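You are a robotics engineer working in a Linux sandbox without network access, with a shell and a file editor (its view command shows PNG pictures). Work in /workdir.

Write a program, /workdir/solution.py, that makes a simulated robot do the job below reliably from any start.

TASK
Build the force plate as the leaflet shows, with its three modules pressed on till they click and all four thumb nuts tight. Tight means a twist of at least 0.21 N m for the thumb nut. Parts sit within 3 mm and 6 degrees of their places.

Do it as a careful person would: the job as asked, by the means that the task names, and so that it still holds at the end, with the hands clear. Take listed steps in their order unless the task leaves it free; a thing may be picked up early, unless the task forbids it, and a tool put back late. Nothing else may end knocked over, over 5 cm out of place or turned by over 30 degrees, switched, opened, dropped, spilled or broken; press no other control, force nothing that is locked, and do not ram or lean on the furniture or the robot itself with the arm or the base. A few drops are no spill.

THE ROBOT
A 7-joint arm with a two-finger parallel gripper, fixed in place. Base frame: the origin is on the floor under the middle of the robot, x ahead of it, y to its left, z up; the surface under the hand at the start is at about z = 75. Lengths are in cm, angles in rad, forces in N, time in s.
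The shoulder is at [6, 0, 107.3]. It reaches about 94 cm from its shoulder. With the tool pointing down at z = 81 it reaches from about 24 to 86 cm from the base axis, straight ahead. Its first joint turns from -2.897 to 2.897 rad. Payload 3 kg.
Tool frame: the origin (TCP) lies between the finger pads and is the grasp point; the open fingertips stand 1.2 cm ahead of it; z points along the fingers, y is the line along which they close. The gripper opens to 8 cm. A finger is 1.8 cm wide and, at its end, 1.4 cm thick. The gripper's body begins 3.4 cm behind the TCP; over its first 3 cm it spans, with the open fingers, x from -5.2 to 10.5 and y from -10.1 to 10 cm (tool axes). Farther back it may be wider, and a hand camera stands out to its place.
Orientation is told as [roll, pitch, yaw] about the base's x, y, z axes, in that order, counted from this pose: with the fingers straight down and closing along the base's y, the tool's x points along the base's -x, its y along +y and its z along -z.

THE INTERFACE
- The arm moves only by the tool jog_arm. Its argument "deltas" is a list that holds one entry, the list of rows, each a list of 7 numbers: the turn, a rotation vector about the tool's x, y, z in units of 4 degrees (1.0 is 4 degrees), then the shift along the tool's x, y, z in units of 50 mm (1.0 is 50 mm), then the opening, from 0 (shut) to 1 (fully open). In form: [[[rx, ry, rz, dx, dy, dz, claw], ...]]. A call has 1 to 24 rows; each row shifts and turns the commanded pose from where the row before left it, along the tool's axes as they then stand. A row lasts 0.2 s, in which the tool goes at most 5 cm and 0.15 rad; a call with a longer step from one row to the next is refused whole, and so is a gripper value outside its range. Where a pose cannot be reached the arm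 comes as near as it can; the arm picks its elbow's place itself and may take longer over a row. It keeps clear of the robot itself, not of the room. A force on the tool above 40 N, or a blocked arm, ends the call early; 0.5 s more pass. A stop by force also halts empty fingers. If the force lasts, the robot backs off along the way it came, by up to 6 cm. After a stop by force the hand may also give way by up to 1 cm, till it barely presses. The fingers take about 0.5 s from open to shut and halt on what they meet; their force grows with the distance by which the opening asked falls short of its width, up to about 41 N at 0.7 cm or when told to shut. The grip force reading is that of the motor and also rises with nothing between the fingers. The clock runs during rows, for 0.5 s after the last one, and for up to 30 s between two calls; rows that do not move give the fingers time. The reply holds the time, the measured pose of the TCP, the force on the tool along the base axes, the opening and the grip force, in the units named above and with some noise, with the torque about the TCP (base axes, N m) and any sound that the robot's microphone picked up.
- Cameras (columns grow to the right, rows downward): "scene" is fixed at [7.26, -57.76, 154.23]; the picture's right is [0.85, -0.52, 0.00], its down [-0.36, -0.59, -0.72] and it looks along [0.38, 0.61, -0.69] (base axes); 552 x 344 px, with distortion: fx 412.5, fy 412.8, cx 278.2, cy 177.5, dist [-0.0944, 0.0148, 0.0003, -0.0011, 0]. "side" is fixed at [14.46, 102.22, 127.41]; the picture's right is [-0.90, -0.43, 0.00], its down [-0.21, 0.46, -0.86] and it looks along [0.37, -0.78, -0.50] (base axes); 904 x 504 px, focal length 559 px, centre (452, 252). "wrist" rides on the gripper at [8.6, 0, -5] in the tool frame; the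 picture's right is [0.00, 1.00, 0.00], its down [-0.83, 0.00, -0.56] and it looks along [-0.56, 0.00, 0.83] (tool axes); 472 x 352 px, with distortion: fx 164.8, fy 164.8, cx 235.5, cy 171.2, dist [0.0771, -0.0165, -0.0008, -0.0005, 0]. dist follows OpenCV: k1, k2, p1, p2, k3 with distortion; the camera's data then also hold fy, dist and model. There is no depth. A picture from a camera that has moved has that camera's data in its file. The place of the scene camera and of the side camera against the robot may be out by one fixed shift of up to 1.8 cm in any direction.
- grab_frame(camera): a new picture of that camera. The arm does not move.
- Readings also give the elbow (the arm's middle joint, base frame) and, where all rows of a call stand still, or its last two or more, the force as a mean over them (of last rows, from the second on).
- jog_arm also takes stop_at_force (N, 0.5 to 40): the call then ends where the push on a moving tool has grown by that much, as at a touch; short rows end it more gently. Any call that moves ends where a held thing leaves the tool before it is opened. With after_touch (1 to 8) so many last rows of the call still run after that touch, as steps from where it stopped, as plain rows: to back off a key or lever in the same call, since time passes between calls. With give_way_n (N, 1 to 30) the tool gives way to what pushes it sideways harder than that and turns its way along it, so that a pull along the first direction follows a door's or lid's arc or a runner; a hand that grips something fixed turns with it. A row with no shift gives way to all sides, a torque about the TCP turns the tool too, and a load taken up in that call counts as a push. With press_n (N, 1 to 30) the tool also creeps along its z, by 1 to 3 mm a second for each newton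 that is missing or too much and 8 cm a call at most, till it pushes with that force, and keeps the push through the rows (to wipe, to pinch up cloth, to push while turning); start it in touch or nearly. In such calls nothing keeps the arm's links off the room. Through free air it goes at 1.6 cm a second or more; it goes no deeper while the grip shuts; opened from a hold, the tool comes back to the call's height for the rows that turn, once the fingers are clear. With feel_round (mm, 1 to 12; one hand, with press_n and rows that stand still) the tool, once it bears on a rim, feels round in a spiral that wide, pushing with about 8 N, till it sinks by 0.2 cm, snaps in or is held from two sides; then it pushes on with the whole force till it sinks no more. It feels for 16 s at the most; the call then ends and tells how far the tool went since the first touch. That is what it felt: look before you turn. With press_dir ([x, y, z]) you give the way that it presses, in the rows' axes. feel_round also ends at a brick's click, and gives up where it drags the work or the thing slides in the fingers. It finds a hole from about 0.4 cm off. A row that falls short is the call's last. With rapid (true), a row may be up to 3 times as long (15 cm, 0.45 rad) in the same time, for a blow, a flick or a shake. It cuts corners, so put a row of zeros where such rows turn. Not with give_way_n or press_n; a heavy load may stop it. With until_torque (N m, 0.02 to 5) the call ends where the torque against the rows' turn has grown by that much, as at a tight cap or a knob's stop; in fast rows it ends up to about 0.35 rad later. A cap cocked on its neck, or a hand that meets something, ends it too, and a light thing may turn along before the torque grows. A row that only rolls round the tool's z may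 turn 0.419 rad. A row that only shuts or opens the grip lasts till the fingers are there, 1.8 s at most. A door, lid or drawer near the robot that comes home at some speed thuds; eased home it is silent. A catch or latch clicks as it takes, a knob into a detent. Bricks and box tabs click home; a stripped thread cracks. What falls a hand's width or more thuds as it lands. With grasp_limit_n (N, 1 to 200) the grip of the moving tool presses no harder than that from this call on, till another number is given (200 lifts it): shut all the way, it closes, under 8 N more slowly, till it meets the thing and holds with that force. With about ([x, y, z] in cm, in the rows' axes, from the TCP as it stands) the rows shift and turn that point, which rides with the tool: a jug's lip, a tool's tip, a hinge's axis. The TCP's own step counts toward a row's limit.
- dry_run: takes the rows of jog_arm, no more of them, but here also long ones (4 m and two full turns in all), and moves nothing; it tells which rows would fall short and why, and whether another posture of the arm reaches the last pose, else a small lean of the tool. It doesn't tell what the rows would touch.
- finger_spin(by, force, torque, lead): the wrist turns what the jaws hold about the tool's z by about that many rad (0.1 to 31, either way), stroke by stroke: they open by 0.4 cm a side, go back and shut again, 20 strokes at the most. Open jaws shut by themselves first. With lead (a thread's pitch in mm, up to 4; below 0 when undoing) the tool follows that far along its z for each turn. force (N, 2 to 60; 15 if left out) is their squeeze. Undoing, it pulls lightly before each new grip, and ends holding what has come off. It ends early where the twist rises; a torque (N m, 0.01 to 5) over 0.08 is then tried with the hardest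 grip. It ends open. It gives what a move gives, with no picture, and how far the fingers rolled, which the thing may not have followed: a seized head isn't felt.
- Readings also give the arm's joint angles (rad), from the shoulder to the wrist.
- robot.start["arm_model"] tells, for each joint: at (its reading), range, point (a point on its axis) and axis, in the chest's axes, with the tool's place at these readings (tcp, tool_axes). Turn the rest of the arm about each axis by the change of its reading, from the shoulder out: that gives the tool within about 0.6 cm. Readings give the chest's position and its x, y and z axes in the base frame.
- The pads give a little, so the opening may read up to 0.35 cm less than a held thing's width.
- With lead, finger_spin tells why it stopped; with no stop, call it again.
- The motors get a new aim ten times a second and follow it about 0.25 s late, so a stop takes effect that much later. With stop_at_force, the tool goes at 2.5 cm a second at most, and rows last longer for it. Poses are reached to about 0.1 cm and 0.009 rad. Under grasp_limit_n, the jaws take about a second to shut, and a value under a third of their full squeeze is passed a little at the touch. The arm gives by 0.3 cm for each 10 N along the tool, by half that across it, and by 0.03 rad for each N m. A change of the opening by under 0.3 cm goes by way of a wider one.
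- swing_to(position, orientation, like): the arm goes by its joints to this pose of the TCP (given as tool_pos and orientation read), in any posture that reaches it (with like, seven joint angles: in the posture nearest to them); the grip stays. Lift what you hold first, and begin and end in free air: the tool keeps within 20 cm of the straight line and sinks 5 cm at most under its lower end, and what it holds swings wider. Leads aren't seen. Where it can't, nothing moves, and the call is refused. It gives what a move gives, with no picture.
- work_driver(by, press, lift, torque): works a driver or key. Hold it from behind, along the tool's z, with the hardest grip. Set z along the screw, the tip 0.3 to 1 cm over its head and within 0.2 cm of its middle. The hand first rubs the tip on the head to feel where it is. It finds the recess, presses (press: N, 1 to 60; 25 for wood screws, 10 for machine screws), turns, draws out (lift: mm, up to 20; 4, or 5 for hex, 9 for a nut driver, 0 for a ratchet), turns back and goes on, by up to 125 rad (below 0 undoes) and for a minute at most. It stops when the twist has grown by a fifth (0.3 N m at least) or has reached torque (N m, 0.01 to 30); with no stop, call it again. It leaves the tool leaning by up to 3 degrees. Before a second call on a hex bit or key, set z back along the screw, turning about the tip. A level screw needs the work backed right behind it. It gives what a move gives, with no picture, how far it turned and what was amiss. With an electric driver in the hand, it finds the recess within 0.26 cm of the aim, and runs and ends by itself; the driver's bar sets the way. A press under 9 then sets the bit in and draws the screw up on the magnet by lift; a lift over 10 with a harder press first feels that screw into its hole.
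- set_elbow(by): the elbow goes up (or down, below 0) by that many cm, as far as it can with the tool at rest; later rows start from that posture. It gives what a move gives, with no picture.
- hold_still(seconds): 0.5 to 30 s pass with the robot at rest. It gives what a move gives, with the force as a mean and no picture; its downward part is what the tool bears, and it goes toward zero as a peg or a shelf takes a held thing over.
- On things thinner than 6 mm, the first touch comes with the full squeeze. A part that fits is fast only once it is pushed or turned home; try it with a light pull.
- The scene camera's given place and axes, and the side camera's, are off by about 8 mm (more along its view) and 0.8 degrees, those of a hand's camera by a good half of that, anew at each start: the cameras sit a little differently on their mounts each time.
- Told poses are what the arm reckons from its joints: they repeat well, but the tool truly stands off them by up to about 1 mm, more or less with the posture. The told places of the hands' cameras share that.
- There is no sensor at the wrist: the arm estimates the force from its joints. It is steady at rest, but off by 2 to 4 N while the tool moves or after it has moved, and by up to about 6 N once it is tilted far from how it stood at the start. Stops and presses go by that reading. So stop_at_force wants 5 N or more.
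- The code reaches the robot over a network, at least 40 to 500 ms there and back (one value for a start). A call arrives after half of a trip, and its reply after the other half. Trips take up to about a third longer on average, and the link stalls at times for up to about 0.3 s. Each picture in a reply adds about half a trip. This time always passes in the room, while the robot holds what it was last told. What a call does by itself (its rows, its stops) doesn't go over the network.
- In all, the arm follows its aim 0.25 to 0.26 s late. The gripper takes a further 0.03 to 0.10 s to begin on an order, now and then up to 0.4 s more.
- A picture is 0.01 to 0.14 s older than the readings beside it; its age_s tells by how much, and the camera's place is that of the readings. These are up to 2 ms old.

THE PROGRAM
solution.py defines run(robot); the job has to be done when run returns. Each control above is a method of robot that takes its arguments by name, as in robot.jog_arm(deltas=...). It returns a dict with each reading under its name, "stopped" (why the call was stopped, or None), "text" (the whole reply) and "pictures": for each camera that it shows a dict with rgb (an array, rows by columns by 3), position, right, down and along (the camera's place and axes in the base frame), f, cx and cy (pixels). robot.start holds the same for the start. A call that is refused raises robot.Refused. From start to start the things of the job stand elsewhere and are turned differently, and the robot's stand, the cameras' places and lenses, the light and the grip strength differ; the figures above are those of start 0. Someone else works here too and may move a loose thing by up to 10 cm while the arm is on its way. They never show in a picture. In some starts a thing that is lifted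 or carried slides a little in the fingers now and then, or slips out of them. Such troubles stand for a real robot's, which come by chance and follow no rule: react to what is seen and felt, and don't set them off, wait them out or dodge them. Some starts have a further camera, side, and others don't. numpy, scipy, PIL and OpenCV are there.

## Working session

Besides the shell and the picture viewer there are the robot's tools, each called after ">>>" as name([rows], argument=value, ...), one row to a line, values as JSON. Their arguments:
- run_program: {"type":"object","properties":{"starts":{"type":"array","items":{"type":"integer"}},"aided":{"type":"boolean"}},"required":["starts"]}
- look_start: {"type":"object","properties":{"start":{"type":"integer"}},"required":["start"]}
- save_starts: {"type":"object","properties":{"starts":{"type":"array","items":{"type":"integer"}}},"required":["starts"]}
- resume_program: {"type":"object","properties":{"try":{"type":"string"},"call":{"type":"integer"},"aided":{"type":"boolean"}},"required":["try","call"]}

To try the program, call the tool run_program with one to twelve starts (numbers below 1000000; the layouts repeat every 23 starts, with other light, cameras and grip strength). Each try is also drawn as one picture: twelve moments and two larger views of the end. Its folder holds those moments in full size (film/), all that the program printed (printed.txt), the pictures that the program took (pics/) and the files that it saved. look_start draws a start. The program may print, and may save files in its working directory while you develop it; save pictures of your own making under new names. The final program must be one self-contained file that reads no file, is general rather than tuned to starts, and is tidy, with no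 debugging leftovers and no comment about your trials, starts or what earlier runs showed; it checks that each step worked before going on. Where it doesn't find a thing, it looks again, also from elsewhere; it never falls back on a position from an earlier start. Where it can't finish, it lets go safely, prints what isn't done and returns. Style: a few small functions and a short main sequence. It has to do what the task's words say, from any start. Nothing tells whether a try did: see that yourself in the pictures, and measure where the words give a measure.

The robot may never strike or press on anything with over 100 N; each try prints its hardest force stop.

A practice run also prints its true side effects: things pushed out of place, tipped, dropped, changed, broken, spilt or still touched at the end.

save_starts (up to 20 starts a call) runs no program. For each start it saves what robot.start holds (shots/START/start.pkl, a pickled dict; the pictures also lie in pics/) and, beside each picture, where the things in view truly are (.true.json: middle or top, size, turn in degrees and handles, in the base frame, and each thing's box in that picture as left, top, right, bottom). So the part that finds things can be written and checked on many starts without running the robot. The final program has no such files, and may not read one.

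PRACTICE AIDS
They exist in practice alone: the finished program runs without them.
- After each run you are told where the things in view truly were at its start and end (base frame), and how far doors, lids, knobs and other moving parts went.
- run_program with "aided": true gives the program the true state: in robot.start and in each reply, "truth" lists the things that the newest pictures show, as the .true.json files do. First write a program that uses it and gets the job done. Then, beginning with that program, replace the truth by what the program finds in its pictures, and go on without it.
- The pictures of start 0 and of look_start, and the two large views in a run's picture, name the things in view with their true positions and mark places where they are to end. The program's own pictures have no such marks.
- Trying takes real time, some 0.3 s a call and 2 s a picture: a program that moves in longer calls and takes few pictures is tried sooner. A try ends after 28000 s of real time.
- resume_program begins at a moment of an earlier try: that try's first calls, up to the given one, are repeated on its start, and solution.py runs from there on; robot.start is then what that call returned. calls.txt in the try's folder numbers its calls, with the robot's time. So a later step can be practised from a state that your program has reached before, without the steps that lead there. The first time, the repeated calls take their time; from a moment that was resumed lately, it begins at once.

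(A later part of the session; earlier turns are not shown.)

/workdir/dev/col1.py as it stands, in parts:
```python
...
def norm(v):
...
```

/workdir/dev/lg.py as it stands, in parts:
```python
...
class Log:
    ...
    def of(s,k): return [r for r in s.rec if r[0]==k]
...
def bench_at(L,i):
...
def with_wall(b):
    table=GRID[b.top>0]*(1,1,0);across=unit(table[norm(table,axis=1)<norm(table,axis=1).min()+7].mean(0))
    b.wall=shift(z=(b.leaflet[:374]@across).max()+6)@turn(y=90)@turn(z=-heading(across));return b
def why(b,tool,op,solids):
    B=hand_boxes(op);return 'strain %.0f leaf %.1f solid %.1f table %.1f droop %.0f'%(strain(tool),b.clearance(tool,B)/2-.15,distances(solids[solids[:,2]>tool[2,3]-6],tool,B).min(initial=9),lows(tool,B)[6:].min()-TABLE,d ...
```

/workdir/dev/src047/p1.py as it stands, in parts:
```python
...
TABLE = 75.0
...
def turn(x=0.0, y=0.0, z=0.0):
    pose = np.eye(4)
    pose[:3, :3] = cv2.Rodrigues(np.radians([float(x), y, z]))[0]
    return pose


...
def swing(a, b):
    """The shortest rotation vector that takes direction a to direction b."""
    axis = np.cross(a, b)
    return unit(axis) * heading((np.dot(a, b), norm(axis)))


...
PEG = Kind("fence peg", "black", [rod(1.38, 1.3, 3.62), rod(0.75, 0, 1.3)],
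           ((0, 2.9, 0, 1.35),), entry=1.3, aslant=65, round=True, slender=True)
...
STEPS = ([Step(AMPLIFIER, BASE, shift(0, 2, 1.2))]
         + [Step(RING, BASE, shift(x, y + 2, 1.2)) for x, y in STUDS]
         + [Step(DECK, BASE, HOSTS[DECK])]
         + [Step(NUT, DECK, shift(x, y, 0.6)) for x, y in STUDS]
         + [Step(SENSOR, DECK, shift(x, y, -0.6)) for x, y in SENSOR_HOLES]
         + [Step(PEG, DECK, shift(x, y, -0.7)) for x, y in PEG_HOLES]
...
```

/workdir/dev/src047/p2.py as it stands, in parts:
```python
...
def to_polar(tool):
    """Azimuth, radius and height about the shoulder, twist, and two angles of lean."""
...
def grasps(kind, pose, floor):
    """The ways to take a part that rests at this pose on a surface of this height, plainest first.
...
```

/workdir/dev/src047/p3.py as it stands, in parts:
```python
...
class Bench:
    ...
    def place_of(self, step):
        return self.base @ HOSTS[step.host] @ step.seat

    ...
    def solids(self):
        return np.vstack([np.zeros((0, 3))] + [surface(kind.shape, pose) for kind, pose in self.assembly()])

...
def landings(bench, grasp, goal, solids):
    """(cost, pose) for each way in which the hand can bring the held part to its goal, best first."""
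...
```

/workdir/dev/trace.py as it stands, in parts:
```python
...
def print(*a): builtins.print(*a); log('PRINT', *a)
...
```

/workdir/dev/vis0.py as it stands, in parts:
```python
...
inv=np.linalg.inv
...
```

View /tmp/l159.png

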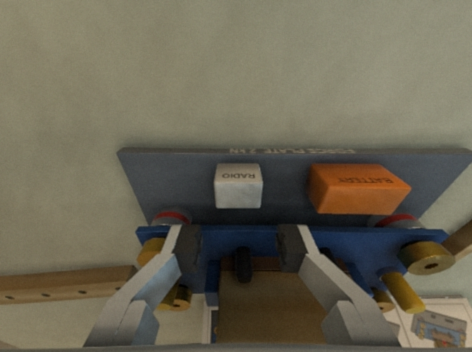

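View /tmp/m047b.png

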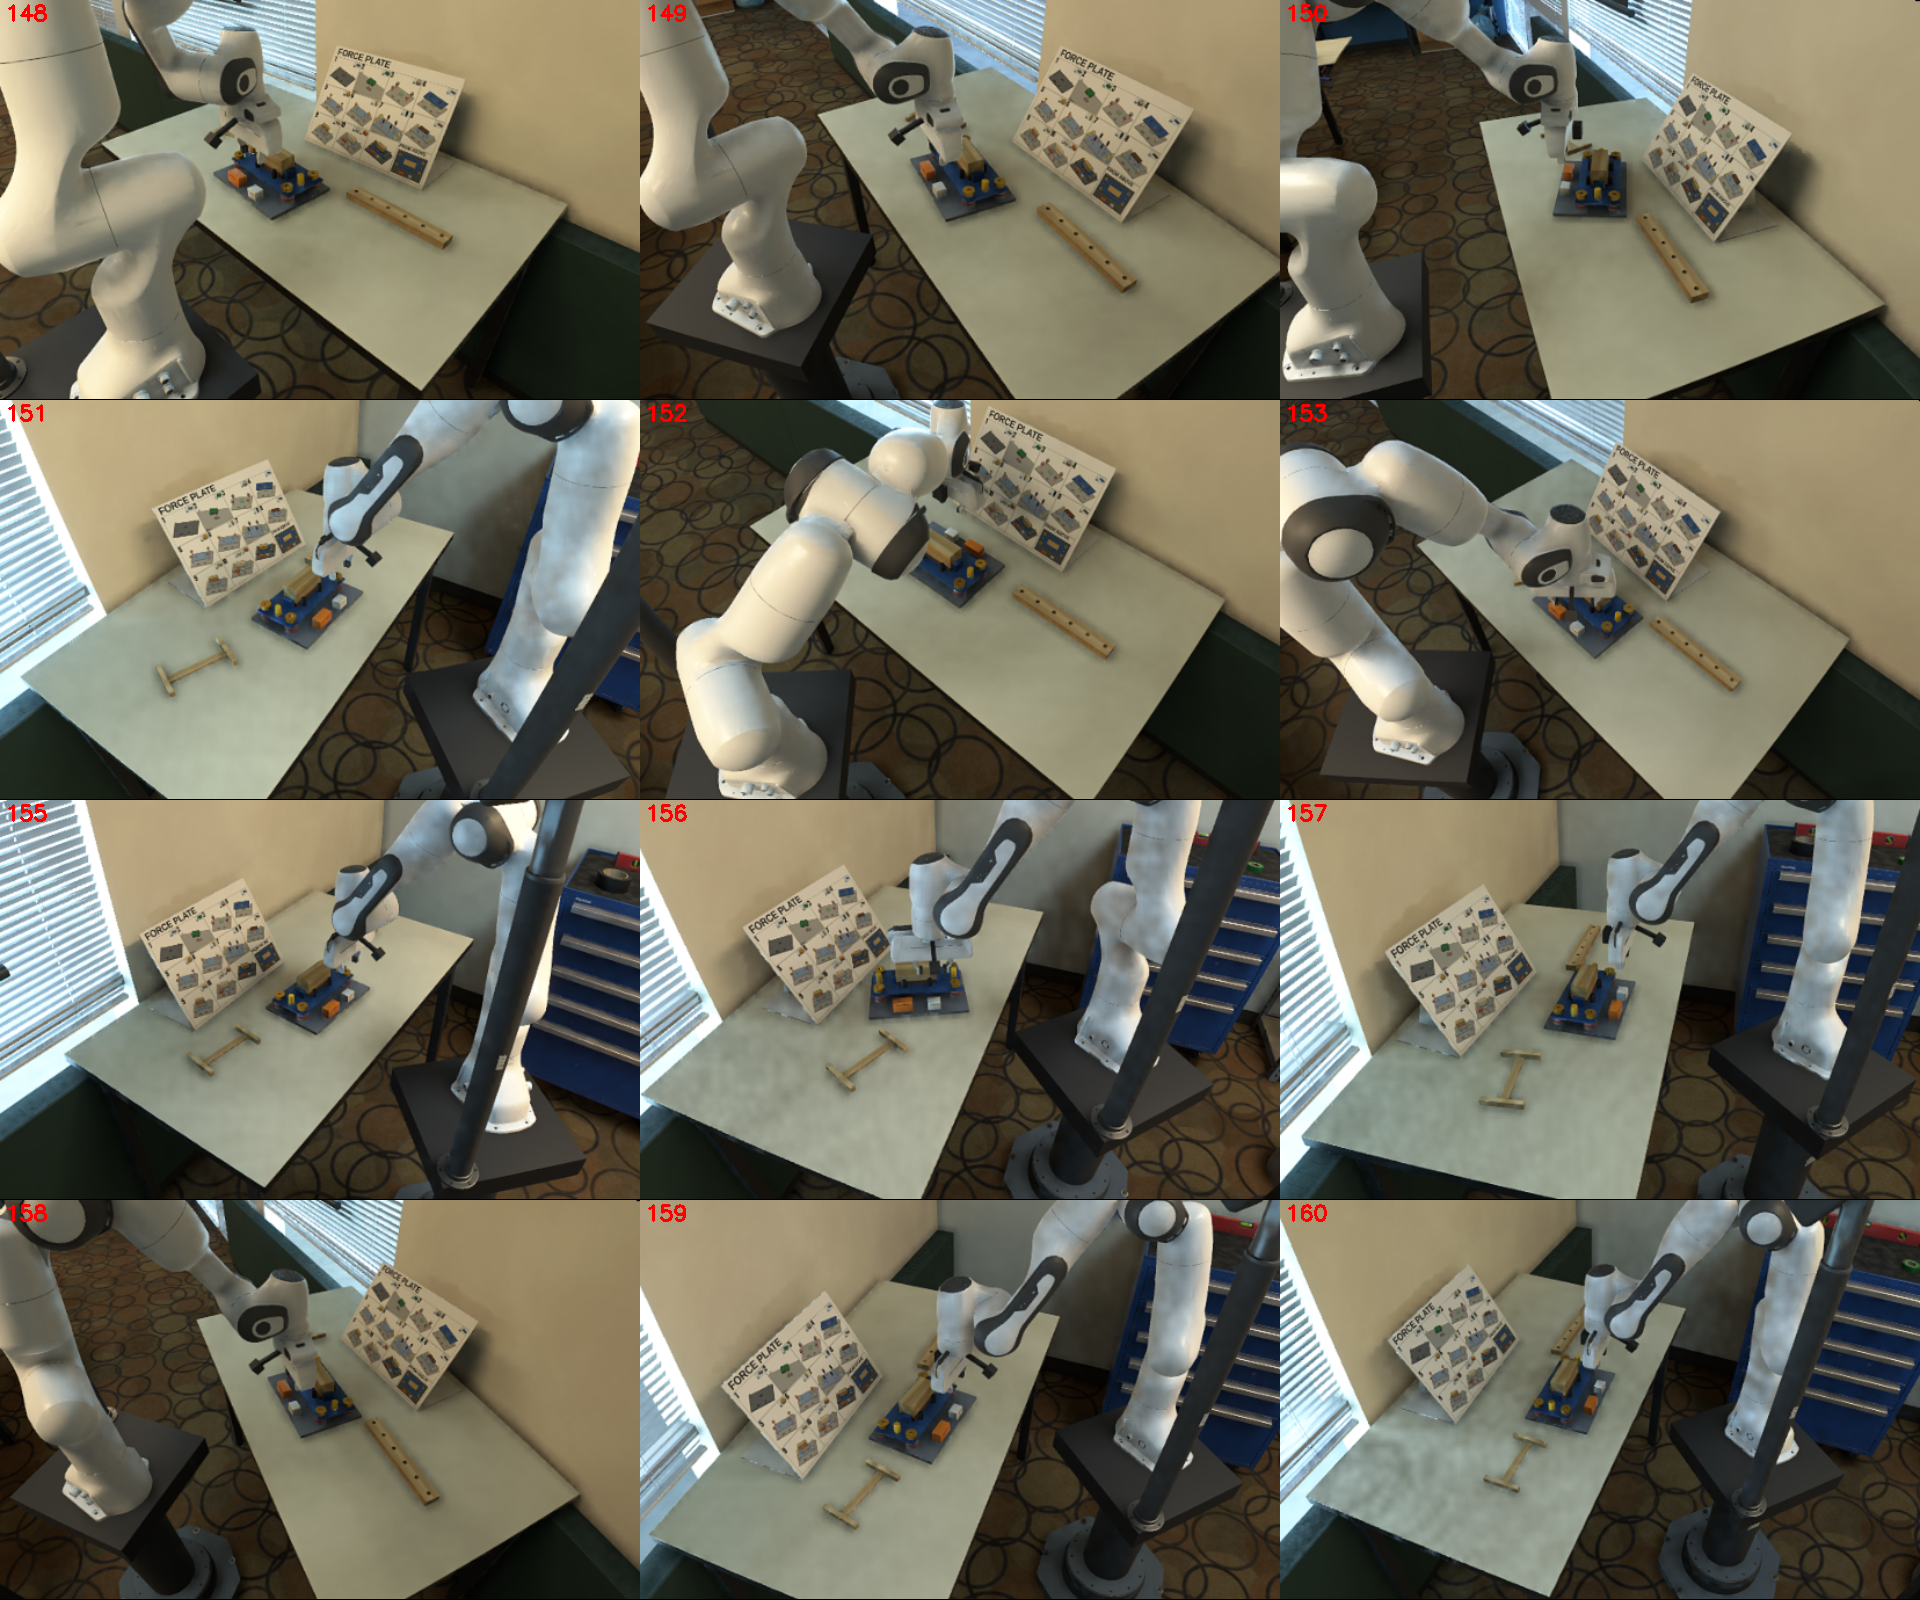

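```bash
cd /workdir; cat dev/lg.py; cat dev/t76.py; ls dev/t7*.py; grep -n "PEG_HOLES\|^STEPS\|^class Step\|^Step" -A3 src/p1.py | head -50
```

```text
import pickle,glob,sys,re,time
from sol import *
from vis0 import sheet
KINDS={k.name:k for k,_,_ in STEPS}
PAL={'table':(90,90,90),'steel':(0,255,255),'white':(255,255,255),'grey':(130,130,200),'blue':(0,0,255),'green':(0,200,0),'wood':(200,170,110),'brown':(110,40,20),'yellow':(255,255,0),'orange':(255,120,0),'black':(255,0,255)}
class Log:
    def __init__(s,run):
        s.run=run;s.rec=[];f=open(f'/workdir/runs/{run}/log.pkl','rb')
        while True:
            try:s.rec.append(pickle.load(f))
            except Exception:break
        s.pics=[r for r in s.rec if r[0]=='pic'];sv=s.of('survey');_,s.corr,s.tone,s.base,s.leaflet=sv[0] if sv else (0,np.eye(4),None,0,0)
    def of(s,k): return [r for r in s.rec if r[0]==k]
    def view(s,i):
        _,gap,p,tr,tag=s.pics[i];v=View(dict(p,rgb=cv2.imdecode(p['png'],1)),gap,s.corr,s.tone)
        if s.tone is not None: v.over_base=(abs(apply(inv(s.base),v.ground(...,TABLE+1)))<BASE.size/2+1.2).all(2)
        return v
    def bench(s):
        b=Bench.__new__(Bench);b.base=s.base;b.built=[];b.leaflet=s.leaflet;b.wall=np.eye(4);b.fallen=set();b.tried=[];b.detour=8;b.bare,b.top=s.of('plan')[-1][4:6];return b
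def runs(n): return sorted((p.split('/')[-1] for p in glob.glob(f'/workdir/runs/{n}_start*')),key=lambda r:int(r.split('start')[1]))
def crop(v,items,size=150,pad=10,text='',mask=None,others=(),dots=True):
    uv=np.vstack([v.pixels(apply(T,p.corners)) for k,T in items[:1] for p in k.shape]).clip(0,v.size);c=(uv.min(0)+uv.max(0))/2;h=np.ptp(uv,axis=0).max()/2+pad;sc=size/2/h
    M=np.array([[-sc,0,size/2+sc*c[0]],[0,-sc,size/2+sc*c[1]]]);src=255*(v.rgb/255)**.75 if mask is None else np.dstack([np.float32(mask)*255]*3)
    im=np.uint8(cv2.warpAffine(src,M,(size,size),flags=cv2.INTER_CUBIC).clip(0,255))
    for k,T in items if dots else ():
        e=find_edges(v,k.shape,T,others,2);ok=(abs(misses(v,T,e))<1)&(e[3]>0)
        for u,o in zip(v.pixels(apply(T,e[0]))@M[:,:2].T+M[:,2],ok): cv2.circle(im,tuple(int(a) for a in u.round()),0 if size<200 else 1,(0,255,0) if o else (255,0,255),-1)
    cv2.putText(im,text,(1,10),0,.38,(255,0,0));return im
def bench_at(L,i):
    b=L.bench();n=-1
    for r in L.rec:
        if r[0]=='pic':
            n+=1
            if n>i:break
        elif r[0]=='state': b.built=STEPS[:r[2]];b.base=r[3]
        elif r[0]=='plan': b.bare,b.top=r[4:6]
        elif r[0]=='scan': b.top,b.bare=r[1:3]
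    b.detour=DETOUR;b.tried=[];return b
def with_wall(b):
    table=GRID[b.top>0]*(1,1,0);across=unit(table[norm(table,axis=1)<norm(table,axis=1).min()+7].mean(0))
    b.wall=shift(z=(b.leaflet[:374]@across).max()+6)@turn(y=90)@turn(z=-heading(across));return b
def why(b,tool,op,solids):
    B=hand_boxes(op);return 'strain %.0f leaf %.1f solid %.1f table %.1f droop %.0f'%(strain(tool),b.clearance(tool,B)/2-.15,distances(solids[solids[:,2]>tool[2,3]-6],tool,B).min(initial=9),lows(tool,B)[6:].min()-TABLE,droop(tool))
from lg import *
from multiprocessing import Pool
def one(run):
    L=Log(run);b=with_wall(L.bench());o=[]
    for i in range(10,16):
        st=STEPS[i];K=st.kind;b.built=[s for s in STEPS[:12 if i<12 else 16] if s is not st];S=b.solids();c=[]
        for lean in (-40,-50,60):
            c.append(min(b.pose_cost(t:=b.place_of(st)@sp@shift(z=K.grips[0][1])@DOWN@turn(y=lean),2.2,S)+droop(t) for sp in K.spins))
        o.append('r%2.0f '%to_polar(b.place_of(st))[1]+'/'.join('%2.0f'%x if x<1000 else ' X' for x in c))
    return '%2d '%(int(run.split('start')[1])%23)+' | '.join(o)
R={int(r.split('start')[1])%23:r for r in runs('041')+runs('042')+runs('046')}
print('\n'.join(Pool(2).map(one,[R[k] for k in sorted(R)])))
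dev/t7.py
dev/t70.py
dev/t71.py
dev/t72.py
dev/t73.py
dev/t74.py
dev/t75.py
dev/t76.py
144:PEG_HOLES = [(x, y) for y in (3.05, -3.05) for x in (-3.6, 3.6)]
145-FACES = (turn(), turn(y=90), turn(x=180), turn(x=90))
146-ON_TABLE = (2, 2, 0.03, 0.2, 0.2, 20)
147-ANY_WAY = (2, 2, 2, 10, 10, 20)
--
190:class Step(NamedTuple):
191-    kind: Kind
192-    host: Kind                  # what carries the part
193-    seat: np.ndarray            # its pose there
--
211:            + [hole(0.9, 0.6, x, y) for x, y in STUDS + SENSOR_HOLES + PEG_HOLES],
212-            ((-6.35, 2.1, 0, 1.2), (6.35, 2.1, 0, 1.2)), entry=1.8, faces=(shift(z=2.2),), play=ANY_WAY)
213-NUT = Kind("thumb nut", "yellow", [rod(2.96, 0.5, 1.6), rod(1.8, 0, 0.5), hole(0.85, 1.6), hole(0.85, 0)],
214-           ((0, 1.5, 0, 2.9),), entry=0.45, aslant=3, thread=0.78, coloured=2, round=True)
--
230:STEPS = ([Step(AMPLIFIER, BASE, shift(0, 2, 1.2))]
231-         + [Step(RING, BASE, shift(x, y + 2, 1.2)) for x, y in STUDS]
232-         + [Step(DECK, BASE, HOSTS[DECK])]
233-         + [Step(NUT, DECK, shift(x, y, 0.6)) for x, y in STUDS]
--
235:         + [Step(PEG, DECK, shift(x, y, -0.7)) for x, y in PEG_HOLES]
236-         + [Step(BOARD, DECK, shift(z=0.6)), Step(PINE, DECK, shift(z=1.8))]
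237-         + [Step(BATTERY, BASE, shift(-4.2, -7.4, 1.2)), Step(RADIO, BASE, shift(4.2, -7.4, 1.2))])
238-
```

```bash
cd /workdir; sed -n 1,150p src/p2.py
```

```text
# ---------------------------------------------------------------- planning

SHOULDER = np.array([6.0, 0.0, 107.3])
DOWN = turn(y=180)
CRUISE = TABLE + 14             # the least height at which the empty hand travels
SKYLINE = TABLE + 5.2           # no loose part stands higher
LEANS = range(-30, 51, 10)      # how far the hand can lean over the table, about its closing line
TWISTS = (-90, 180)             # the easy range of the hand's heading against the arm's
DETOUR = 8                      # the cost of setting a part down to take it anew, the first time
BARRED = 1000                   # the cost of a pose that must not be taken


def to_polar(tool):
    """Azimuth, radius and height about the shoulder, twist, and two angles of lean."""
    spoke = tool[:2, 3] - SHOULDER[:2]
    local = turn(z=-heading(spoke)) @ tool
    lean = swing((0, 0, -1), local[:3, 2])
    twist = heading(-(turn(*-lean) @ local)[:, 0])
    return np.array([heading(spoke), norm(spoke), tool[2, 3], (twist + 135) % 360 - 135, *lean[:2]])


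def from_polar(azimuth, radius, z, twist=0.0, lean_x=0.0, lean_y=0.0):
    place = shift(*SHOULDER[:2]) @ turn(z=azimuth) @ shift(radius, 0, z)
    return place @ turn(lean_x, lean_y) @ turn(z=twist) @ DOWN


@lru_cache(maxsize=None)
def hand_boxes(gap):
    """Centres and half sizes of boxes round the fingers (the first six), gripper, camera and wrist."""
    spans = [((-0.9, side * gap / 2, back), (0.9, side * (gap / 2 + thickness), front))
             for back, front, thickness in ((-0.6, 1.2, 1.4), (-1.5, -0.6, 2.0), (-3.4, -1.5, 2.6))
             for side in (-1, 1)]
    spans += [((-2.1, -10.1, -6), (2.1, 10.1, -3.4)), ((-3.1, -10.3, -10), (3.1, 10.3, -6)),
              ((-5.3, -1.7, -7.8), (-2, 1.7, -4.4)), ((7.4, -1.8, -7), (10.3, 1.8, -4.6)),
              ((2, -1.8, -10.5), (11, 1.8, -6)), ((-4.6, -4.6, -16), (4.6, 4.6, -10)),
              ((-6.5, -6.5, -29), (6.5, 6.5, -15))]
    return np.mean(spans, axis=1), np.ptp(spans, axis=1) / 2


def distances(points, pose, boxes):
    """How far each point is from the nearest of the boxes; below zero if it is inside."""
    beyond = abs(apply(inv(pose), points)[:, None] - boxes[0]) - boxes[1]
    return (norm(beyond.clip(0), axis=2) + beyond.max(2).clip(None, 0)).min(1)


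def lows(pose, boxes):
    """The height of each box's lowest corner."""
    return apply(pose, boxes[0])[:, 2] - boxes[1] @ abs(pose[2, :3])


def headroom(pose, boxes, solids):
    """How far the boxes are above the loose parts, and above the solid points under or beside them."""
    reach = norm(boxes[1] @ abs(pose[:2, :3].T), axis=1) + 2
    near = norm((solids[:, None] - apply(pose, boxes[0]))[..., :2], axis=2) < reach
    return (lows(pose, boxes) - (solids[:, 2:] * near).max(0, initial=SKYLINE)).min()


def tip_height(tool, opening):
    return tool[2, 3] - abs(tool[2, :3]) @ (0.9, opening / 2 + 1, 1.2)


def crowding(clutter, tool, opening):
    """The cost of bringing the hand down to this pose among loose things."""
    room = np.min([distances(clutter, shift(z=z) @ tool, hand_boxes(opening)) for z in (0, 1.5)], axis=0)
    lack = np.sort((0.7 - room).clip(0) ** 2)
    return lack.sum() + 8 * lack[-4:].sum()


def strain(tool):
    """The cost of a pose that stretches or folds the arm, or winds the wrist up."""
    line = apply(tool, (0, 0, -20.7)) - SHOULDER
    along = line @ tool[:3, 2]
    wrist = along, np.sqrt(line @ line - along ** 2) - 8.8
    stretch, wound = norm(wrist), abs(to_polar(tool)[3] - np.mean(TWISTS))
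    if not 21 < stretch < 71.6 or wound > 162:
        return BARRED
    bend = heading(wrist) - 12 - np.degrees(np.arccos((stretch ** 2 + 39.3 ** 2 - 32.7 ** 2) / (78.6 * stretch)))
    return (0.3 * max(stretch - 68, 0) ** 2 + 0.1 * max(28 - stretch, 0) ** 2
            + 0.005 * max(5 - bend, 0) ** 2 + (wound / 140) ** 6 + BARRED * (bend < -28))


def droop(tool):
    """The cost of a lean that may bring the end of the forearm down on the work."""
    return 1.5 * max(norm(to_polar(tool)[4:] - (0, 10)) - 48, 0)


def surface(shape, pose):
    """Points on the tops of the prisms, at most about 1 cm apart."""
    points = []
    for prism in (prism for prism in shape if not prism.mark):
        if prism.smooth:
            points.append(prism.corners[:prism.sides:2])
        else:
            low, high = prism.corners.min(0), prism.corners.max(0)
            xs, ys = (np.linspace(low[k], high[k], int(high[k] - low[k]) + 2) for k in (0, 1))
            points.append(list(product(xs, ys, [high[2]])))
    return apply(pose, np.vstack(points))


@dataclass
class Grasp:
    kind: Kind
    tool: np.ndarray            # where the tool takes the part
    held: np.ndarray            # the part's pose in the tool's frame
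    width: float
    opening: float
    cost: float


def is_upright(kind, pose):
    return pose[2, 2] > (0.5 if kind is DECK else 0.9)


def closing_lines(kind, pose):
    """(cost, point, direction, width) for each way of closing the fingers on a part at this pose."""
    if is_upright(kind, pose):
        return [(0.3 * rank, apply(pose, (x, 0, z)), (pose @ spin @ turn(z=line))[:3, 0], width)
                for rank, (x, z, line, width) in enumerate(kind.grips) for spin in kind.spins]
    lines = []
    for axis in (1, 2) if kind.round else (0, 1, 2):
        point, width = kind.bounds[0][0], np.ptp(kind.corners[:, axis])
        if kind.slender and axis == 1:
            point, width = (0, 0, kind.grips[0][1]), kind.grips[0][3]
        ways = np.outer((1, -1), pose[:3, axis])
        if pose[2, 2] < -0.9:
            ways = [(pose @ spin)[:3, axis] for spin in kind.spins]
        if abs(pose[2, axis]) < 0.6 and width < 6:
            lines += [(3 * kind.round * (axis == 2), apply(pose, point), way, width) for way in ways]
    return lines


def grasps(kind, pose, floor):
    """The ways to take a part that rests at this pose on a surface of this height, plainest first.

    A lean about the closing line stays in the grip. A skew across it, a yaw, or a place to one
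    side of the part is taken up by the part as the fingers shut.
    """
    def cost(line, lean, skew, yaw, room, side):
        return line[0] + 0.08 * abs(lean) + 0.8 * abs(skew) + 0.25 * abs(yaw) + 1.5 * (1.6 - room) + 6 * abs(side)

    upright, top = is_upright(kind, pose), apply(pose, kind.corners)[:, 2].max()
    sides = (0,) if kind.slender and upright else (0, -1, 1)
    yaws = (0, -22, 22, -44, 44) if kind.slender and abs(pose[2, 2]) < 0.5 else (0,)
    styles = [style for line in closing_lines(kind, pose)
              for style in product([line], LEANS, range(-24, 25, 4), yaws if line[3] < 2 else (0,), (1.6, 0.8), sides)]
    for style in sorted(styles, key=lambda style: cost(*style)):
        (_, point, line, width), lean, skew, yaw, room, side = style
        square, across = np.eye(4), unit(np.cross(pose[:3, 2] if upright else (0, 0, 1), line))
```

```bash
cd /workdir/dev; timeout 500 python t76.py; sed -n 150,175p ../src/p2.py; sed -n 150,190p ../src/p1.py
```

```text
 0 r57  1/ 1/ 7 | r51  1/ 0/ 9 | r57  2/ 3/ X | r55  3/ 3/ X | r51  6/23/ X | r49  3/ X/ X
 1 r63  1/ 4/14 | r60  1/ 1/10 | r64  3/ X/ X | r63  3/ X/ X | r58  4/ X/ X | r57  3/ X/ X
 2 r49  1/ 1/ 7 | r50  1/ 2/ 6 | r45  4/ X/ X | r46  5/24/ X | r51  3/ 3/ 5 | r52  2/ 3/ 4
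 3 r63  2/ 6/15 | r65  0/ 3/17 | r66  3/ X/ X | r67  4/ X/ X | r60  3/ X/ X | r61  4/ X/ X
 4 r64  1/ 5/16 | r58  1/ 0/ 9 | r64  2/ X/ X | r63  3/ 5/ X | r59  5/22/ X | r57  3/ X/ X
 5 r70  0/ 5/21 | r69  1/ 5/20 | r72  5/ X/ X | r71  4/ X/ X | r66  4/25/ X | r65  3/ X/ X
 6 r62  0/ 5/13 | r57  1/ 0/ 9 | r62  2/ 6/ X | r61  3/ 4/ X | r57  5/24/ X | r55  3/ X/ X
 7 r63  0/ 5/14 | r58  1/ 2/21 | r63  2/ X/ X | r62  3/ X/ X | r57  5/23/ X | r56  3/ X/ X
 8 r51  1/ 1/ 5 | r42  0/ 0/11 | r50  2/ 5/ X | r47  3/ 3/ X | r45  4/18/ X | r41  3/24/37
 9 r63  0/ 6/16 | r54  0/ 0/14 | r62  2/ X/ X | r59  3/ X/ X | r57  3/18/ X | r54  3/22/36
10 r64  0/ 6/17 | r53  0/ 0/13 | r62  2/ 3/ X | r58  2/ 3/ X | r57  3/16/35 | r53  3/19/33
11 r59  1/ 1/11 | r51  0/ 0/10 | r58  2/ 3/ X | r55  3/ 3/ X | r52  4/20/ X | r50  3/ X/ X
12 r75  1/ 7/23 | r59  0/ 0/18 | r72  3/ X/ X | r66  2/ 3/ X | r68  3/13/29 | r62  2/14/28
13 r59  1/ 2/ 9 | r58  1/ 1/11 | r61  2/ 8/ X | r60  3/ X/ X | r55  4/ X/ X | r54  4/ X/ X
14 r60  1/ 1/11 | r64  0/ 5/15 | r58  3/ X/ X | r59  4/20/ X | r64  3/ X/ X | r65  3/ X/ X
15 r54  1/ 1/ 8 | r54  1/ 1/ 7 | r56  2/ X/ X | r56  3/ X/ X | r50  4/ X/ X | r50  4/ X/ X
16 r49  3/ 2/15 | r64  0/ 4/25 | r56  4/ 5/ 7 | r61  4/ 9/10 | r51  2/15/ X | r57  2/14/ X
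17 r57  1/ 2/14 | r57  1/ 1/ 8 | r59  2/ X/ X | r59  3/ 5/ X | r53  4/ X/ X | r53  4/ X/ X
18 r63  1/ 5/20 | r44  0/ 1/22 | r58  2/ 3/14 | r52  2/ 3/11 | r55  2/ 9/26 | r49  3/11/24
19 r59  1/ 2/ 9 | r59  1/ 1/ 9 | r61  2/ X/ X | r61  3/ X/ X | r55  4/ X/ X | r55  4/ X/ X
20 r61  1/ 4/14 | r58  1/ 0/ 9 | r62  2/ 6/ X | r61  3/ 5/ X | r56  5/ X/ X | r55  3/ X/ X
21 r66  0/ 7/19 | r59  0/ 0/10 | r66  3/ X/ X | r64  3/ X/ X | r61  3/19/ X | r58  3/23/38
22 r58  1/ 1/ 9 | r56  1/ 1/ 8 | r60  2/ 4/ X | r59  3/ 3/ X | r54  5/ X/ X | r53  4/ X/ X
        square, across = np.eye(4), unit(np.cross(pose[:3, 2] if upright else (0, 0, 1), line))
        square[:3, :3] = np.transpose([across, line, np.cross(across, line)])
        tool, yawed = (shift(*point) @ turn(z=angle) @ square @ turn(y=lean) for angle in (0, yaw))
        needed = width + room + 0.04 * abs(skew) + 0.05 * abs(yaw)
        aslant, opening = yawed @ shift(y=side * (8 - needed) / 2) @ turn(x=skew), 8.0 if side else needed
        lift = shift(z=max(floor + (0.15 if kind.slender else 0.3) - tip_height(aslant, opening), 0))
        bite = top - point[2] + 1.2 - lift[2, 3] - width / 2 * np.radians(abs(skew))
        if lift[2, 3] < (0.9 if upright else 1.3) and bite > 0.35:
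            yield Grasp(kind, lift @ aslant, inv(lift @ tool) @ pose, width, opening, cost(*style))


def route(start, goal, widest):
    """Tool poses from the start round the shoulder, within a radius, to the goal."""
    stops = np.repeat([to_polar(start), to_polar(goal)], 2, axis=0)
    stops[1:3, 1] = stops[1:3, 1].clip(None, widest)
    poses = []
    for a, b in zip(stops, stops[1:]):
        azimuth, radius, z, twist, *lean = b - a
        length = norm([np.radians(azimuth) * max(a[1], b[1]), radius, z])
        count = int(np.ceil(max(length / 4, norm([azimuth + twist, *lean]) / 7.5) - 0.05))
        poses += [from_polar(*state) for state in np.linspace(a, b, count + 1)[1:]]
    return [start, *poses[:-1], goal]


def arched(poses, heights):
    """The route in one arch: straight up, over these least heights, and straight down at its end."""
@dataclass(eq=False)
class Kind:
    name: str
    colour: str
    shape: list                 # prisms, the body first
    grips: tuple = ()           # (x, z, heading of the closing line, width), the best first
    entry: float = 0.0          # how far it sinks once it has met its stud, hole or fence
    faces: tuple = FACES        # the ways it can come to rest, upright first
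    play: tuple = ON_TABLE      # how freely it shifts and turns where it lies
    aslant: float = 51.0        # how far the fingers may lean against it as it is put in
    thread: float = 0.0         # how far above its seat it rests till it is screwed down
    coloured: int = 1           # so many of the prisms have the colour
    round: bool = False
    slender: bool = False       # it may lie as well as stand
    clicks: bool = False
    fenced: bool = False        # it lies between the pegs and the handles, with some play

    def __post_init__(self):
        self.corners = np.vstack([prism.corners for prism in self.shape])
        self.hull = np.vstack([prism.corners for prism in self.shape[:self.coloured]])
        self.middle, self.size = (self.hull.min(0) + self.hull.max(0)) / 2, np.ptp(self.hull, axis=0)
        self.bounds = [(self.corners.min(0) + self.corners.max(0)) / 2], np.ptp([self.corners], axis=1) / 2
        self.rests = [shift(z=max(-self.lowest(face), 0)) @ face for face in self.faces[:4 - self.round]]
        self.perch = 0.2 + self.thread + 0.3 * self.clicks      # its greatest height when set on its seat
        self.spins = [turn(z=angle) for angle in range(0, 360, 15 if self.round else 180)]

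    def lowest(self, pose):
        return apply(pose, self.corners)[:, 2].min()

    def moved(self, pose, motion):
        """The pose after a motion about the part's middle, in the robot's axes."""
        middle = shift(*apply(pose, self.middle))
        return middle @ motion @ inv(middle) @ pose

    def settling(self, pose):
        """The rotation vector that takes the part onto its nearest face."""
        ups = [pose[:3, :3] @ (rest @ spin)[2, :3] for rest in self.rests for spin in self.spins]
        return swing(max(ups, key=itemgetter(2)), (0, 0, 1))


class Step(NamedTuple):
```

```bash
cd /workdir/dev; cat t73.py; echo ------; cat t74.py; echo -----; cat t72.py; echo ----; cat t75.py; cat trace.py | head -70
```

```text
from lg import *
L=Log('046_start141');P=L.of('plan')[-3]
b=with_wall(bench_at(L,P[1]));T=P[3];S=b.solids();R=[]
for g in grasps(RING,T,TABLE):
    line=apply(g.tool,(0,0,-20.7))-SHOULDER;al=line@g.tool[:3,2];R.append((np.hypot(al,np.sqrt(line@line-al**2)-8.8),g))
R.sort(key=FIRST);seen=set()
for s,g in R:
    p=to_polar(g.tool);k=round(p[5]/6)
    if k in seen or s>75 or abs(p[3]-45)>162: continue
    seen.add(k);print('%.1f'%s,p.round(),'%.1f'%g.cost,why(b,g.tool,g.opening,S))
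print(b.inland(T[:3,3]))
print('wall dist',apply(b.wall,T[:3,3])[2],'leaflet dist',norm(b.leaflet-T[:3,3],axis=1).min(), b.leaflet[norm(b.leaflet-T[:3,3],axis=1).argmin()])
ims=[]
for i in (P[1]-4,P[1]-1):
    v=L.view(i);im=np.uint8(v.rgb.clip(0,255)).copy()
    for u in v.pixels(b.leaflet[b.leaflet[:,2]<84]):
        if abs(u).max()<2000: cv2.circle(im,tuple(int(a) for a in u),0,(255,0,0),-1)
    ims.append(im)
cv2.imwrite('/tmp/a.png',np.hstack(ims)[...,::-1])
------
from lg import *
import sol
from multiprocessing import Pool
def one(a):
    run,name,i=a;L=Log(run);P=[r for r in L.of('plan') if r[2]==name and abs(r[3][2,2])<.5][i]
    b=with_wall(bench_at(L,P[1]));K=KINDS[name];G=b.place_of(STEPS[len(b.built)]);o=[]
    for far in (0,1):
        t=time.time();r=plan(b,K,L.view(P[1]),P[3],shift(60*far)@G);g,d=r[0];fs=b.free_spot(K)
        c,T=(landings(b,g,G,b.solids()) if d else resting_poses(b,g,fs,b.solids()))[0]
        o.append('%s %s %d direct %s pick %.1f %s put %.1f %s up %.2f room %.0f (%.0fs)'%(run[-3:],name[:5],far,d,g.cost,to_polar(g.tool)[[1,3,4,5]].round(),c,to_polar(T@inv(g.held))[[1,3,4,5]].round(),T[2,2],cv2.distanceTransform(b.bare&b.top,cv2.DIST_L2,3)[cell(fs[0])],time.time()-t))
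    return '\n'.join(o)
print('\n'.join(Pool(2).map(one,[('046_start143','fence peg',i) for i in (0,1,2,3)]+[('046_start145','fence peg',0),('046_start144','vibration sensor',0),('046_start142','vibration sensor',0),('042_start132','vibration sensor',0)])))
-----
from lg import *
L=Log('046_start143');P=[r for r in L.of('plan') if r[2]=='fence peg'][7]
b=with_wall(bench_at(L,P[1]));T=P[3];S=b.solids();print(len(b.built),PEG_HOLES);fs=b.free_spot();seen=set()
for g in grasps(PEG,T,TABLE):
    a=round(norm(swing(g.held[:3,2],(0,0,-1))));k=(a,round(g.held[0,2],1))
    if k in seen or a>70 or g.width>2: continue
    seen.add(k);print(k,'gcost %.1f'%g.cost,why(b,g.tool,g.opening,S))
    rp=[c for c,p in resting_poses(b,g,fs,S) if p[2,2]>.9];print('    stand',np.round(rp[:1],1))
    for st in STEPS[12:16]:
        b.built=[s for s in STEPS[:16] if s is not st];S2=b.solids();G=b.place_of(st);l=landings(b,g,G,S2)
        print('    ',G[:2,3].round(),len(l),l and '%.1f'%l[0][0],l and to_polar(l[0][1]@inv(g.held))[3:].round(),l and why(b,l[0][1]@inv(g.held),2.15,S2))
----
from lg import *
for run,name,i in [('046_start143','fence peg',i) for i in (1,2,3)]+[('046_start142','vibration sensor',0)]:
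    L=Log(run);P=[r for r in L.of('plan') if r[2]==name and abs(r[3][2,2])<.5][i]
    b=with_wall(bench_at(L,P[1]));K=KINDS[name];S=b.solids();fs=b.free_spot(K);cl=b.clutter(L.view(P[1]),K,P[3])
    for g in grasps(K,P[3],TABLE):
        a=norm(swing(g.held[:3,2],(0,0,-1)))
        if 55<a<65 and g.width<2 and g.cost<2.5:
            rp=[(c,p) for c,p in resting_poses(b,g,fs,S) if p[2,2]>.9]
            print(run,i,round(a),g.held[0,2].round(1),to_polar(g.tool).round(),why(b,g.tool,g.opening,S),'crowd %.1f'%crowding(cl,g.tool,g.opening))
            for c,p in rp[:2]: t=p@inv(g.held);print('      stand %.1f'%c,to_polar(t).round(),why(b,t,g.opening,S))


import builtins, pickle, time, traceback
_out = open('out.txt', 'w', buffering=1); _pk = open('log.pkl', 'wb'); _N = [0, 0]; _T0 = time.time(); _tag = ['']
def log(*a): builtins.print(*a, file=_out)
def print(*a): builtins.print(*a); log('PRINT', *a)
def P(T): return '%s %s' % (T[:3, 3].round(2).tolist(), Rotation.from_matrix(T[:3, :3]).as_euler('xyz', degrees=True).round(1).tolist())
_STD = {'stopped','text','time_s','tool_pos','orientation','contact_force','torque','finger_gap','grip_force','joint angles','elbow',"joints allow a turn about the tool's z of",'chest position','chest axes','pictures','truth'}
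class Spy:
    def __init__(s, r):
        s.r = r; s.start = r.start; s.Refused = r.Refused; s.truth = None
        if 'tool_pos' not in s.start: s.start = r.hold_still(seconds=.5)
        s.last = s.start
    def __getattr__(s, name):
        def call(**kw):
            t = time.time(); L = getattr(s.r, name)(**kw); d = kw.pop('deltas', [[]])[0]; _N[0] += 1; t = '(%.1fs)' % (time.time() - t); kw.pop('press_dir', 0)
            if name == 'grab_frame':
                p = dict(L['pictures']['wrist']); p['png'] = cv2.imencode('.png', p.pop('rgb'))[1]; s.truth = L.get('truth')
                pickle.dump(('pic', s.last['finger_gap'], p, s.truth, _tag[0]), _pk); _pk.flush(); log(' #%d PIC' % _N[0], _N[1], t); _N[1] += 1
            elif name == 'dry_run':
                log(' #%d dry' % _N[0], str(L.get('would fall short', ''))[:150], t)
            else:
                s.last = L
                log(' #%d' % _N[0], len(d), kw or '', L['time_s'], L['tool_pos'], L['orientation'], 'F', L['contact_force'], 'T', L['torque'], 'g', L['finger_gap'], L['grip_force'], 'q', np.round(L['joint angles'], 1).tolist()[2:],
                    (L['stopped'] or '').split('; the comm')[0].replace('the force on the tool changed by as much as was asked', 'FORCE'), {k: v for k, v in L.items() if k not in _STD and not k.startswith(('stop', 'mean'))} or '', t)
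            return L
        return call
def keep(*a): pickle.dump(a, _pk); _pk.flush()
def safe(f, *a, **k):
    try: f(*a, **k)
    except Exception as e: log('HOOK ERROR', repr(e))
def wrap(owner, name, after=None, before=None):
    f = owner[name] if isinstance(owner, dict) else getattr(owner, name)
    def g(*a, **k):
        if before: safe(before, *a, **k)
        r = f(*a, **k)
        if after: safe(after, r, *a, **k)
        return r
    owner.__setitem__(name, g) if isinstance(owner, dict) else setattr(owner, name, g)
G = globals()
wrap(Bench, 'survey', lambda r, b: (log('SURVEY', P(b.base), step_between(np.eye(4), b.correction).round(2), b.table_tone), keep('survey', b.correction, b.table_tone, b.base, b.leaflet)))
wrap(G, 'find_leaflet', lambda r, *a: log('LEAFLET', r[0], P(r[1])))
wrap(Bench, 'scan', lambda r, b, o: keep('scan', b.top, b.bare), lambda b, o: (log('SCAN', o), _tag.__setitem__(0, 'scan')))
wrap(Bench, 'examine', lambda r, b, k, p, *a: log('FOUND', k.name, r and P(r[1])), lambda b, k, p, *a: (log('EXAMINE', k.name, np.round(p, 1), 'real %.0f' % (time.time() - _T0)), _tag.__setitem__(0, k.name)))
wrap(Bench, 'identify', lambda r, b, v, k, rad: rad < 30 and log('  ident', [(round(float(s), 2), apply(T, k.middle).round(1).tolist()) for s, T in r[:3]]))
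wrap(G, 'plan', lambda r, b, k, v, T, g: (keep('plan', _N[1] - 1, k.name, T, b.bare, b.top), [log('PLAN', k.name, len(r), 'cost %.1f' % q.cost, to_polar(q.tool).round(1).tolist(), 'open', round(q.opening, 1), '' if st else 'STAGE') for q, st in r[:1]] or log('PLAN NONE', k.name)))

def S(a, b): return step_between(a, b).round(2).tolist()
_fits = []
wrap(G, 'fit', lambda r, *a, **k: _fits.append(round(float(r[0]), 2)))
_clear = lambda *a, **k: _fits.clear()
wrap(G, 'in_hand', lambda r, v, g: (log('HELD', g.kind.name, 'sup', _fits[0], max(_fits), 'move', (r - g.held)[:3, 3].round(2).tolist(), S(inv(r), inv(g.held))[3:]), keep('held', _N[1] - 1, g.kind.name, g.held, r)), _clear)
_b0 = [0]
wrap(Bench, 'locate', lambda r, b, v, h, *a: (log('HOST', h.name, _fits, S(_b0[0] @ HOSTS[h], r)), keep('host', _N[1] - 1, h.name, r, len(b.built))), lambda b, *a: (_clear(), _b0.__setitem__(0, b.base)))
wrap(G, 'standing_proud', lambda r, b, s, **k: (log('PROUD', s.kind.name, round(r, 2), _fits[2:]), keep('proud', _N[1] - 1, len(b.built), b.base)))
wrap(G, 'study', lambda r, V, k, g, f: (log('STUDY', k.name, len(V), 'score %.2f' % r[0], P(r[1]), 'low %.2f' % (k.lowest(r[1]) - f)), keep('study', _N[1] - len(V), len(V), k.name, g, f, r)))
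wrap(G, 'work_in', lambda r, a, k, g: log('WORKED', k.name, '%.2f' % r, S(g, a.tool)))
wrap(Arm, 'lower', lambda r, *a, **k: log('  short %.2f' % r))
for _n in ('mount', 'shove', 'approach', 'put_in', 'set_down', 'put_back', 'press_home', 'tighten', 'start_thread'):
    wrap(G, _n, None, lambda b, *a, _n=_n: (log(_n.upper(), len(b.built), getattr(a[0], 'kind', a[0]).name if a else '', 't', b.arm.reading['time_s'], 'real %.0f' % (time.time() - _T0), 'call', _N[0]),
         _n == 'mount' and keep('state', _N[0], len(b.built), b.base, {k.name: list(v) for k, v in b.hints.items()})))
_run = run
def run(robot):
    try: _run(Spy(robot))
    except Exception: print(traceback.format_exc()[-900:])
    log('END real %.0f' % (time.time() - _T0))
```

```bash
cd /workdir/dev; cat > t77.py <<'E'
from lg import *
L=Log('046_start143');P=[r for r in L.of('plan') if r[2]=='fence peg'][7]
b=with_wall(bench_at(L,P[1]));T=P[3];seen=set()
for g in grasps(PEG,T,TABLE):
    a=round(norm(swing(g.held[:3,2],(0,0,-1))));k=(a,round(g.held[0,2],1))
    if k in seen or a>51 or g.width>2: continue
    seen.add(k);print(k,'gcost %.1f'%g.cost,g.held[:3,3].round(2))
    for n in range(12,16):
        st=STEPS[n];b.built=STEPS[:n];S2=b.solids();G=b.place_of(st);o=[]
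        for fine in (15,10,5):
            PEG.spins=[turn(z=x) for x in range(0,360,fine)]
            l=landings(b,g,G,S2);o.append('%d %s'%(len(l),l and '%.1f'%l[0][0]))
        print('    ',G[:2,3].round(),o,l and to_polar(l[0][1]@inv(g.held))[3:].round(),l and why(b,l[0][1]@inv(g.held),2.15,S2))
    if len(seen)>2: break
E
timeout 500 python t77.py; python t73.py; grep -n "^PEG\b\|^SENSOR\b" -A2 ../src/p1.py
```

```text
(50, np.float64(-0.8)) gcost 3.2 [1.65 0.   2.55]
     [51. 56.] ['0 []', '0 []', '0 []'] [] []
     [56. 51.] ['0 []', '0 []', '0 []'] [] []
     [47. 51.] ['0 []', '1 24.4', '2 21.9'] [-32. -26. -42.] strain 3 leaf 10.8 solid 0.2 table 0.7 droop 16
     [52. 46.] ['0 []', '0 []', '2 24.6'] [ 25.  21. -45.] strain 5 leaf 10.7 solid 0.2 table 0.7 droop 17
(40, np.float64(-0.6)) gcost 4.0 [1.21 0.   2.77]
     [51. 56.] ['1 8.0', '1 8.0', '2 5.5'] [110.  38.  13.] strain 1 leaf 3.4 solid 0.1 table 2.5 droop 0
     [56. 51.] ['0 []', '0 []', '1 9.0'] [-116.  -36.   17.] strain 4 leaf 3.4 solid 0.1 table 2.5 droop 0
     [47. 51.] ['7 2.9', '10 3.1', '21 2.9'] [ 39.  25. -31.] strain 0 leaf 9.3 solid 0.3 table 2.5 droop 0
     [52. 46.] ['7 2.3', '10 3.1', '21 2.3'] [-46. -29. -28.] strain 0 leaf 9.4 solid 0.3 table 2.5 droop 0
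70.3 [ 26.  88.  77. 150. -20. -46.] 17.6 strain 2 leaf -1.1 solid 6.6 table 0.8 droop 18
70.6 [ 26.  88.  77. 148. -24. -44.] 14.4 strain 2 leaf -1.1 solid 6.4 table 0.7 droop 17
70.8 [ 26.  88.  77. 149. -15. -38.] 16.8 strain 2 leaf -1.1 solid 9.0 table 2.1 droop 3
71.1 [ 27.  89.  77. 197.   4. -52.] 18.0 strain 5 leaf -0.8 solid 6.3 table 0.7 droop 21
71.4 [ 26.  87.  77. 134. -24. -32.] 16.8 strain 4 leaf -1.0 solid 9.0 table 2.1 droop 2
72.3 [ 26.  87.  77. 133. -17. -26.] 16.0 strain 1000 leaf -1.0 solid 9.0 table 3.0 droop 0
73.3 [ 28.  87.  77.  38.   6. -21.] 15.2 strain 1000 leaf -0.8 solid 7.9 table 2.9 droop 0
74.5 [  27.   87.   77. -112.   16.  -15.] 15.2 strain 1000 leaf -1.0 solid 8.9 table 3.5 droop 0
23.818804
wall dist 14.749409661647576 leaflet dist 4.555785558296204 [81.56491482 43.4944099  75.        ]
215:SENSOR = Kind("vibration sensor", "yellow", [rod(1.62, 1.65, 4.2), rod(1.9, 1.2, 1.65), rod(0.75, 0, 1.2)],
216-              ((0, 3.3, 0, 1.65),), entry=1.2, faces=(turn(), turn(y=93), turn(x=180)),
217-              aslant=65, round=True, slender=True)
218:PEG = Kind("fence peg", "black", [rod(1.38, 1.3, 3.62), rod(0.75, 0, 1.3)],
219-           ((0, 2.9, 0, 1.35),), entry=1.3, aslant=65, round=True, slender=True)
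220-BOARD = Kind("backing board", "brown", [box(11.2, 4.4, 0, 1.2)], ((0, 1.5, 90, 4.4),), entry=2.6, fenced=True)
```

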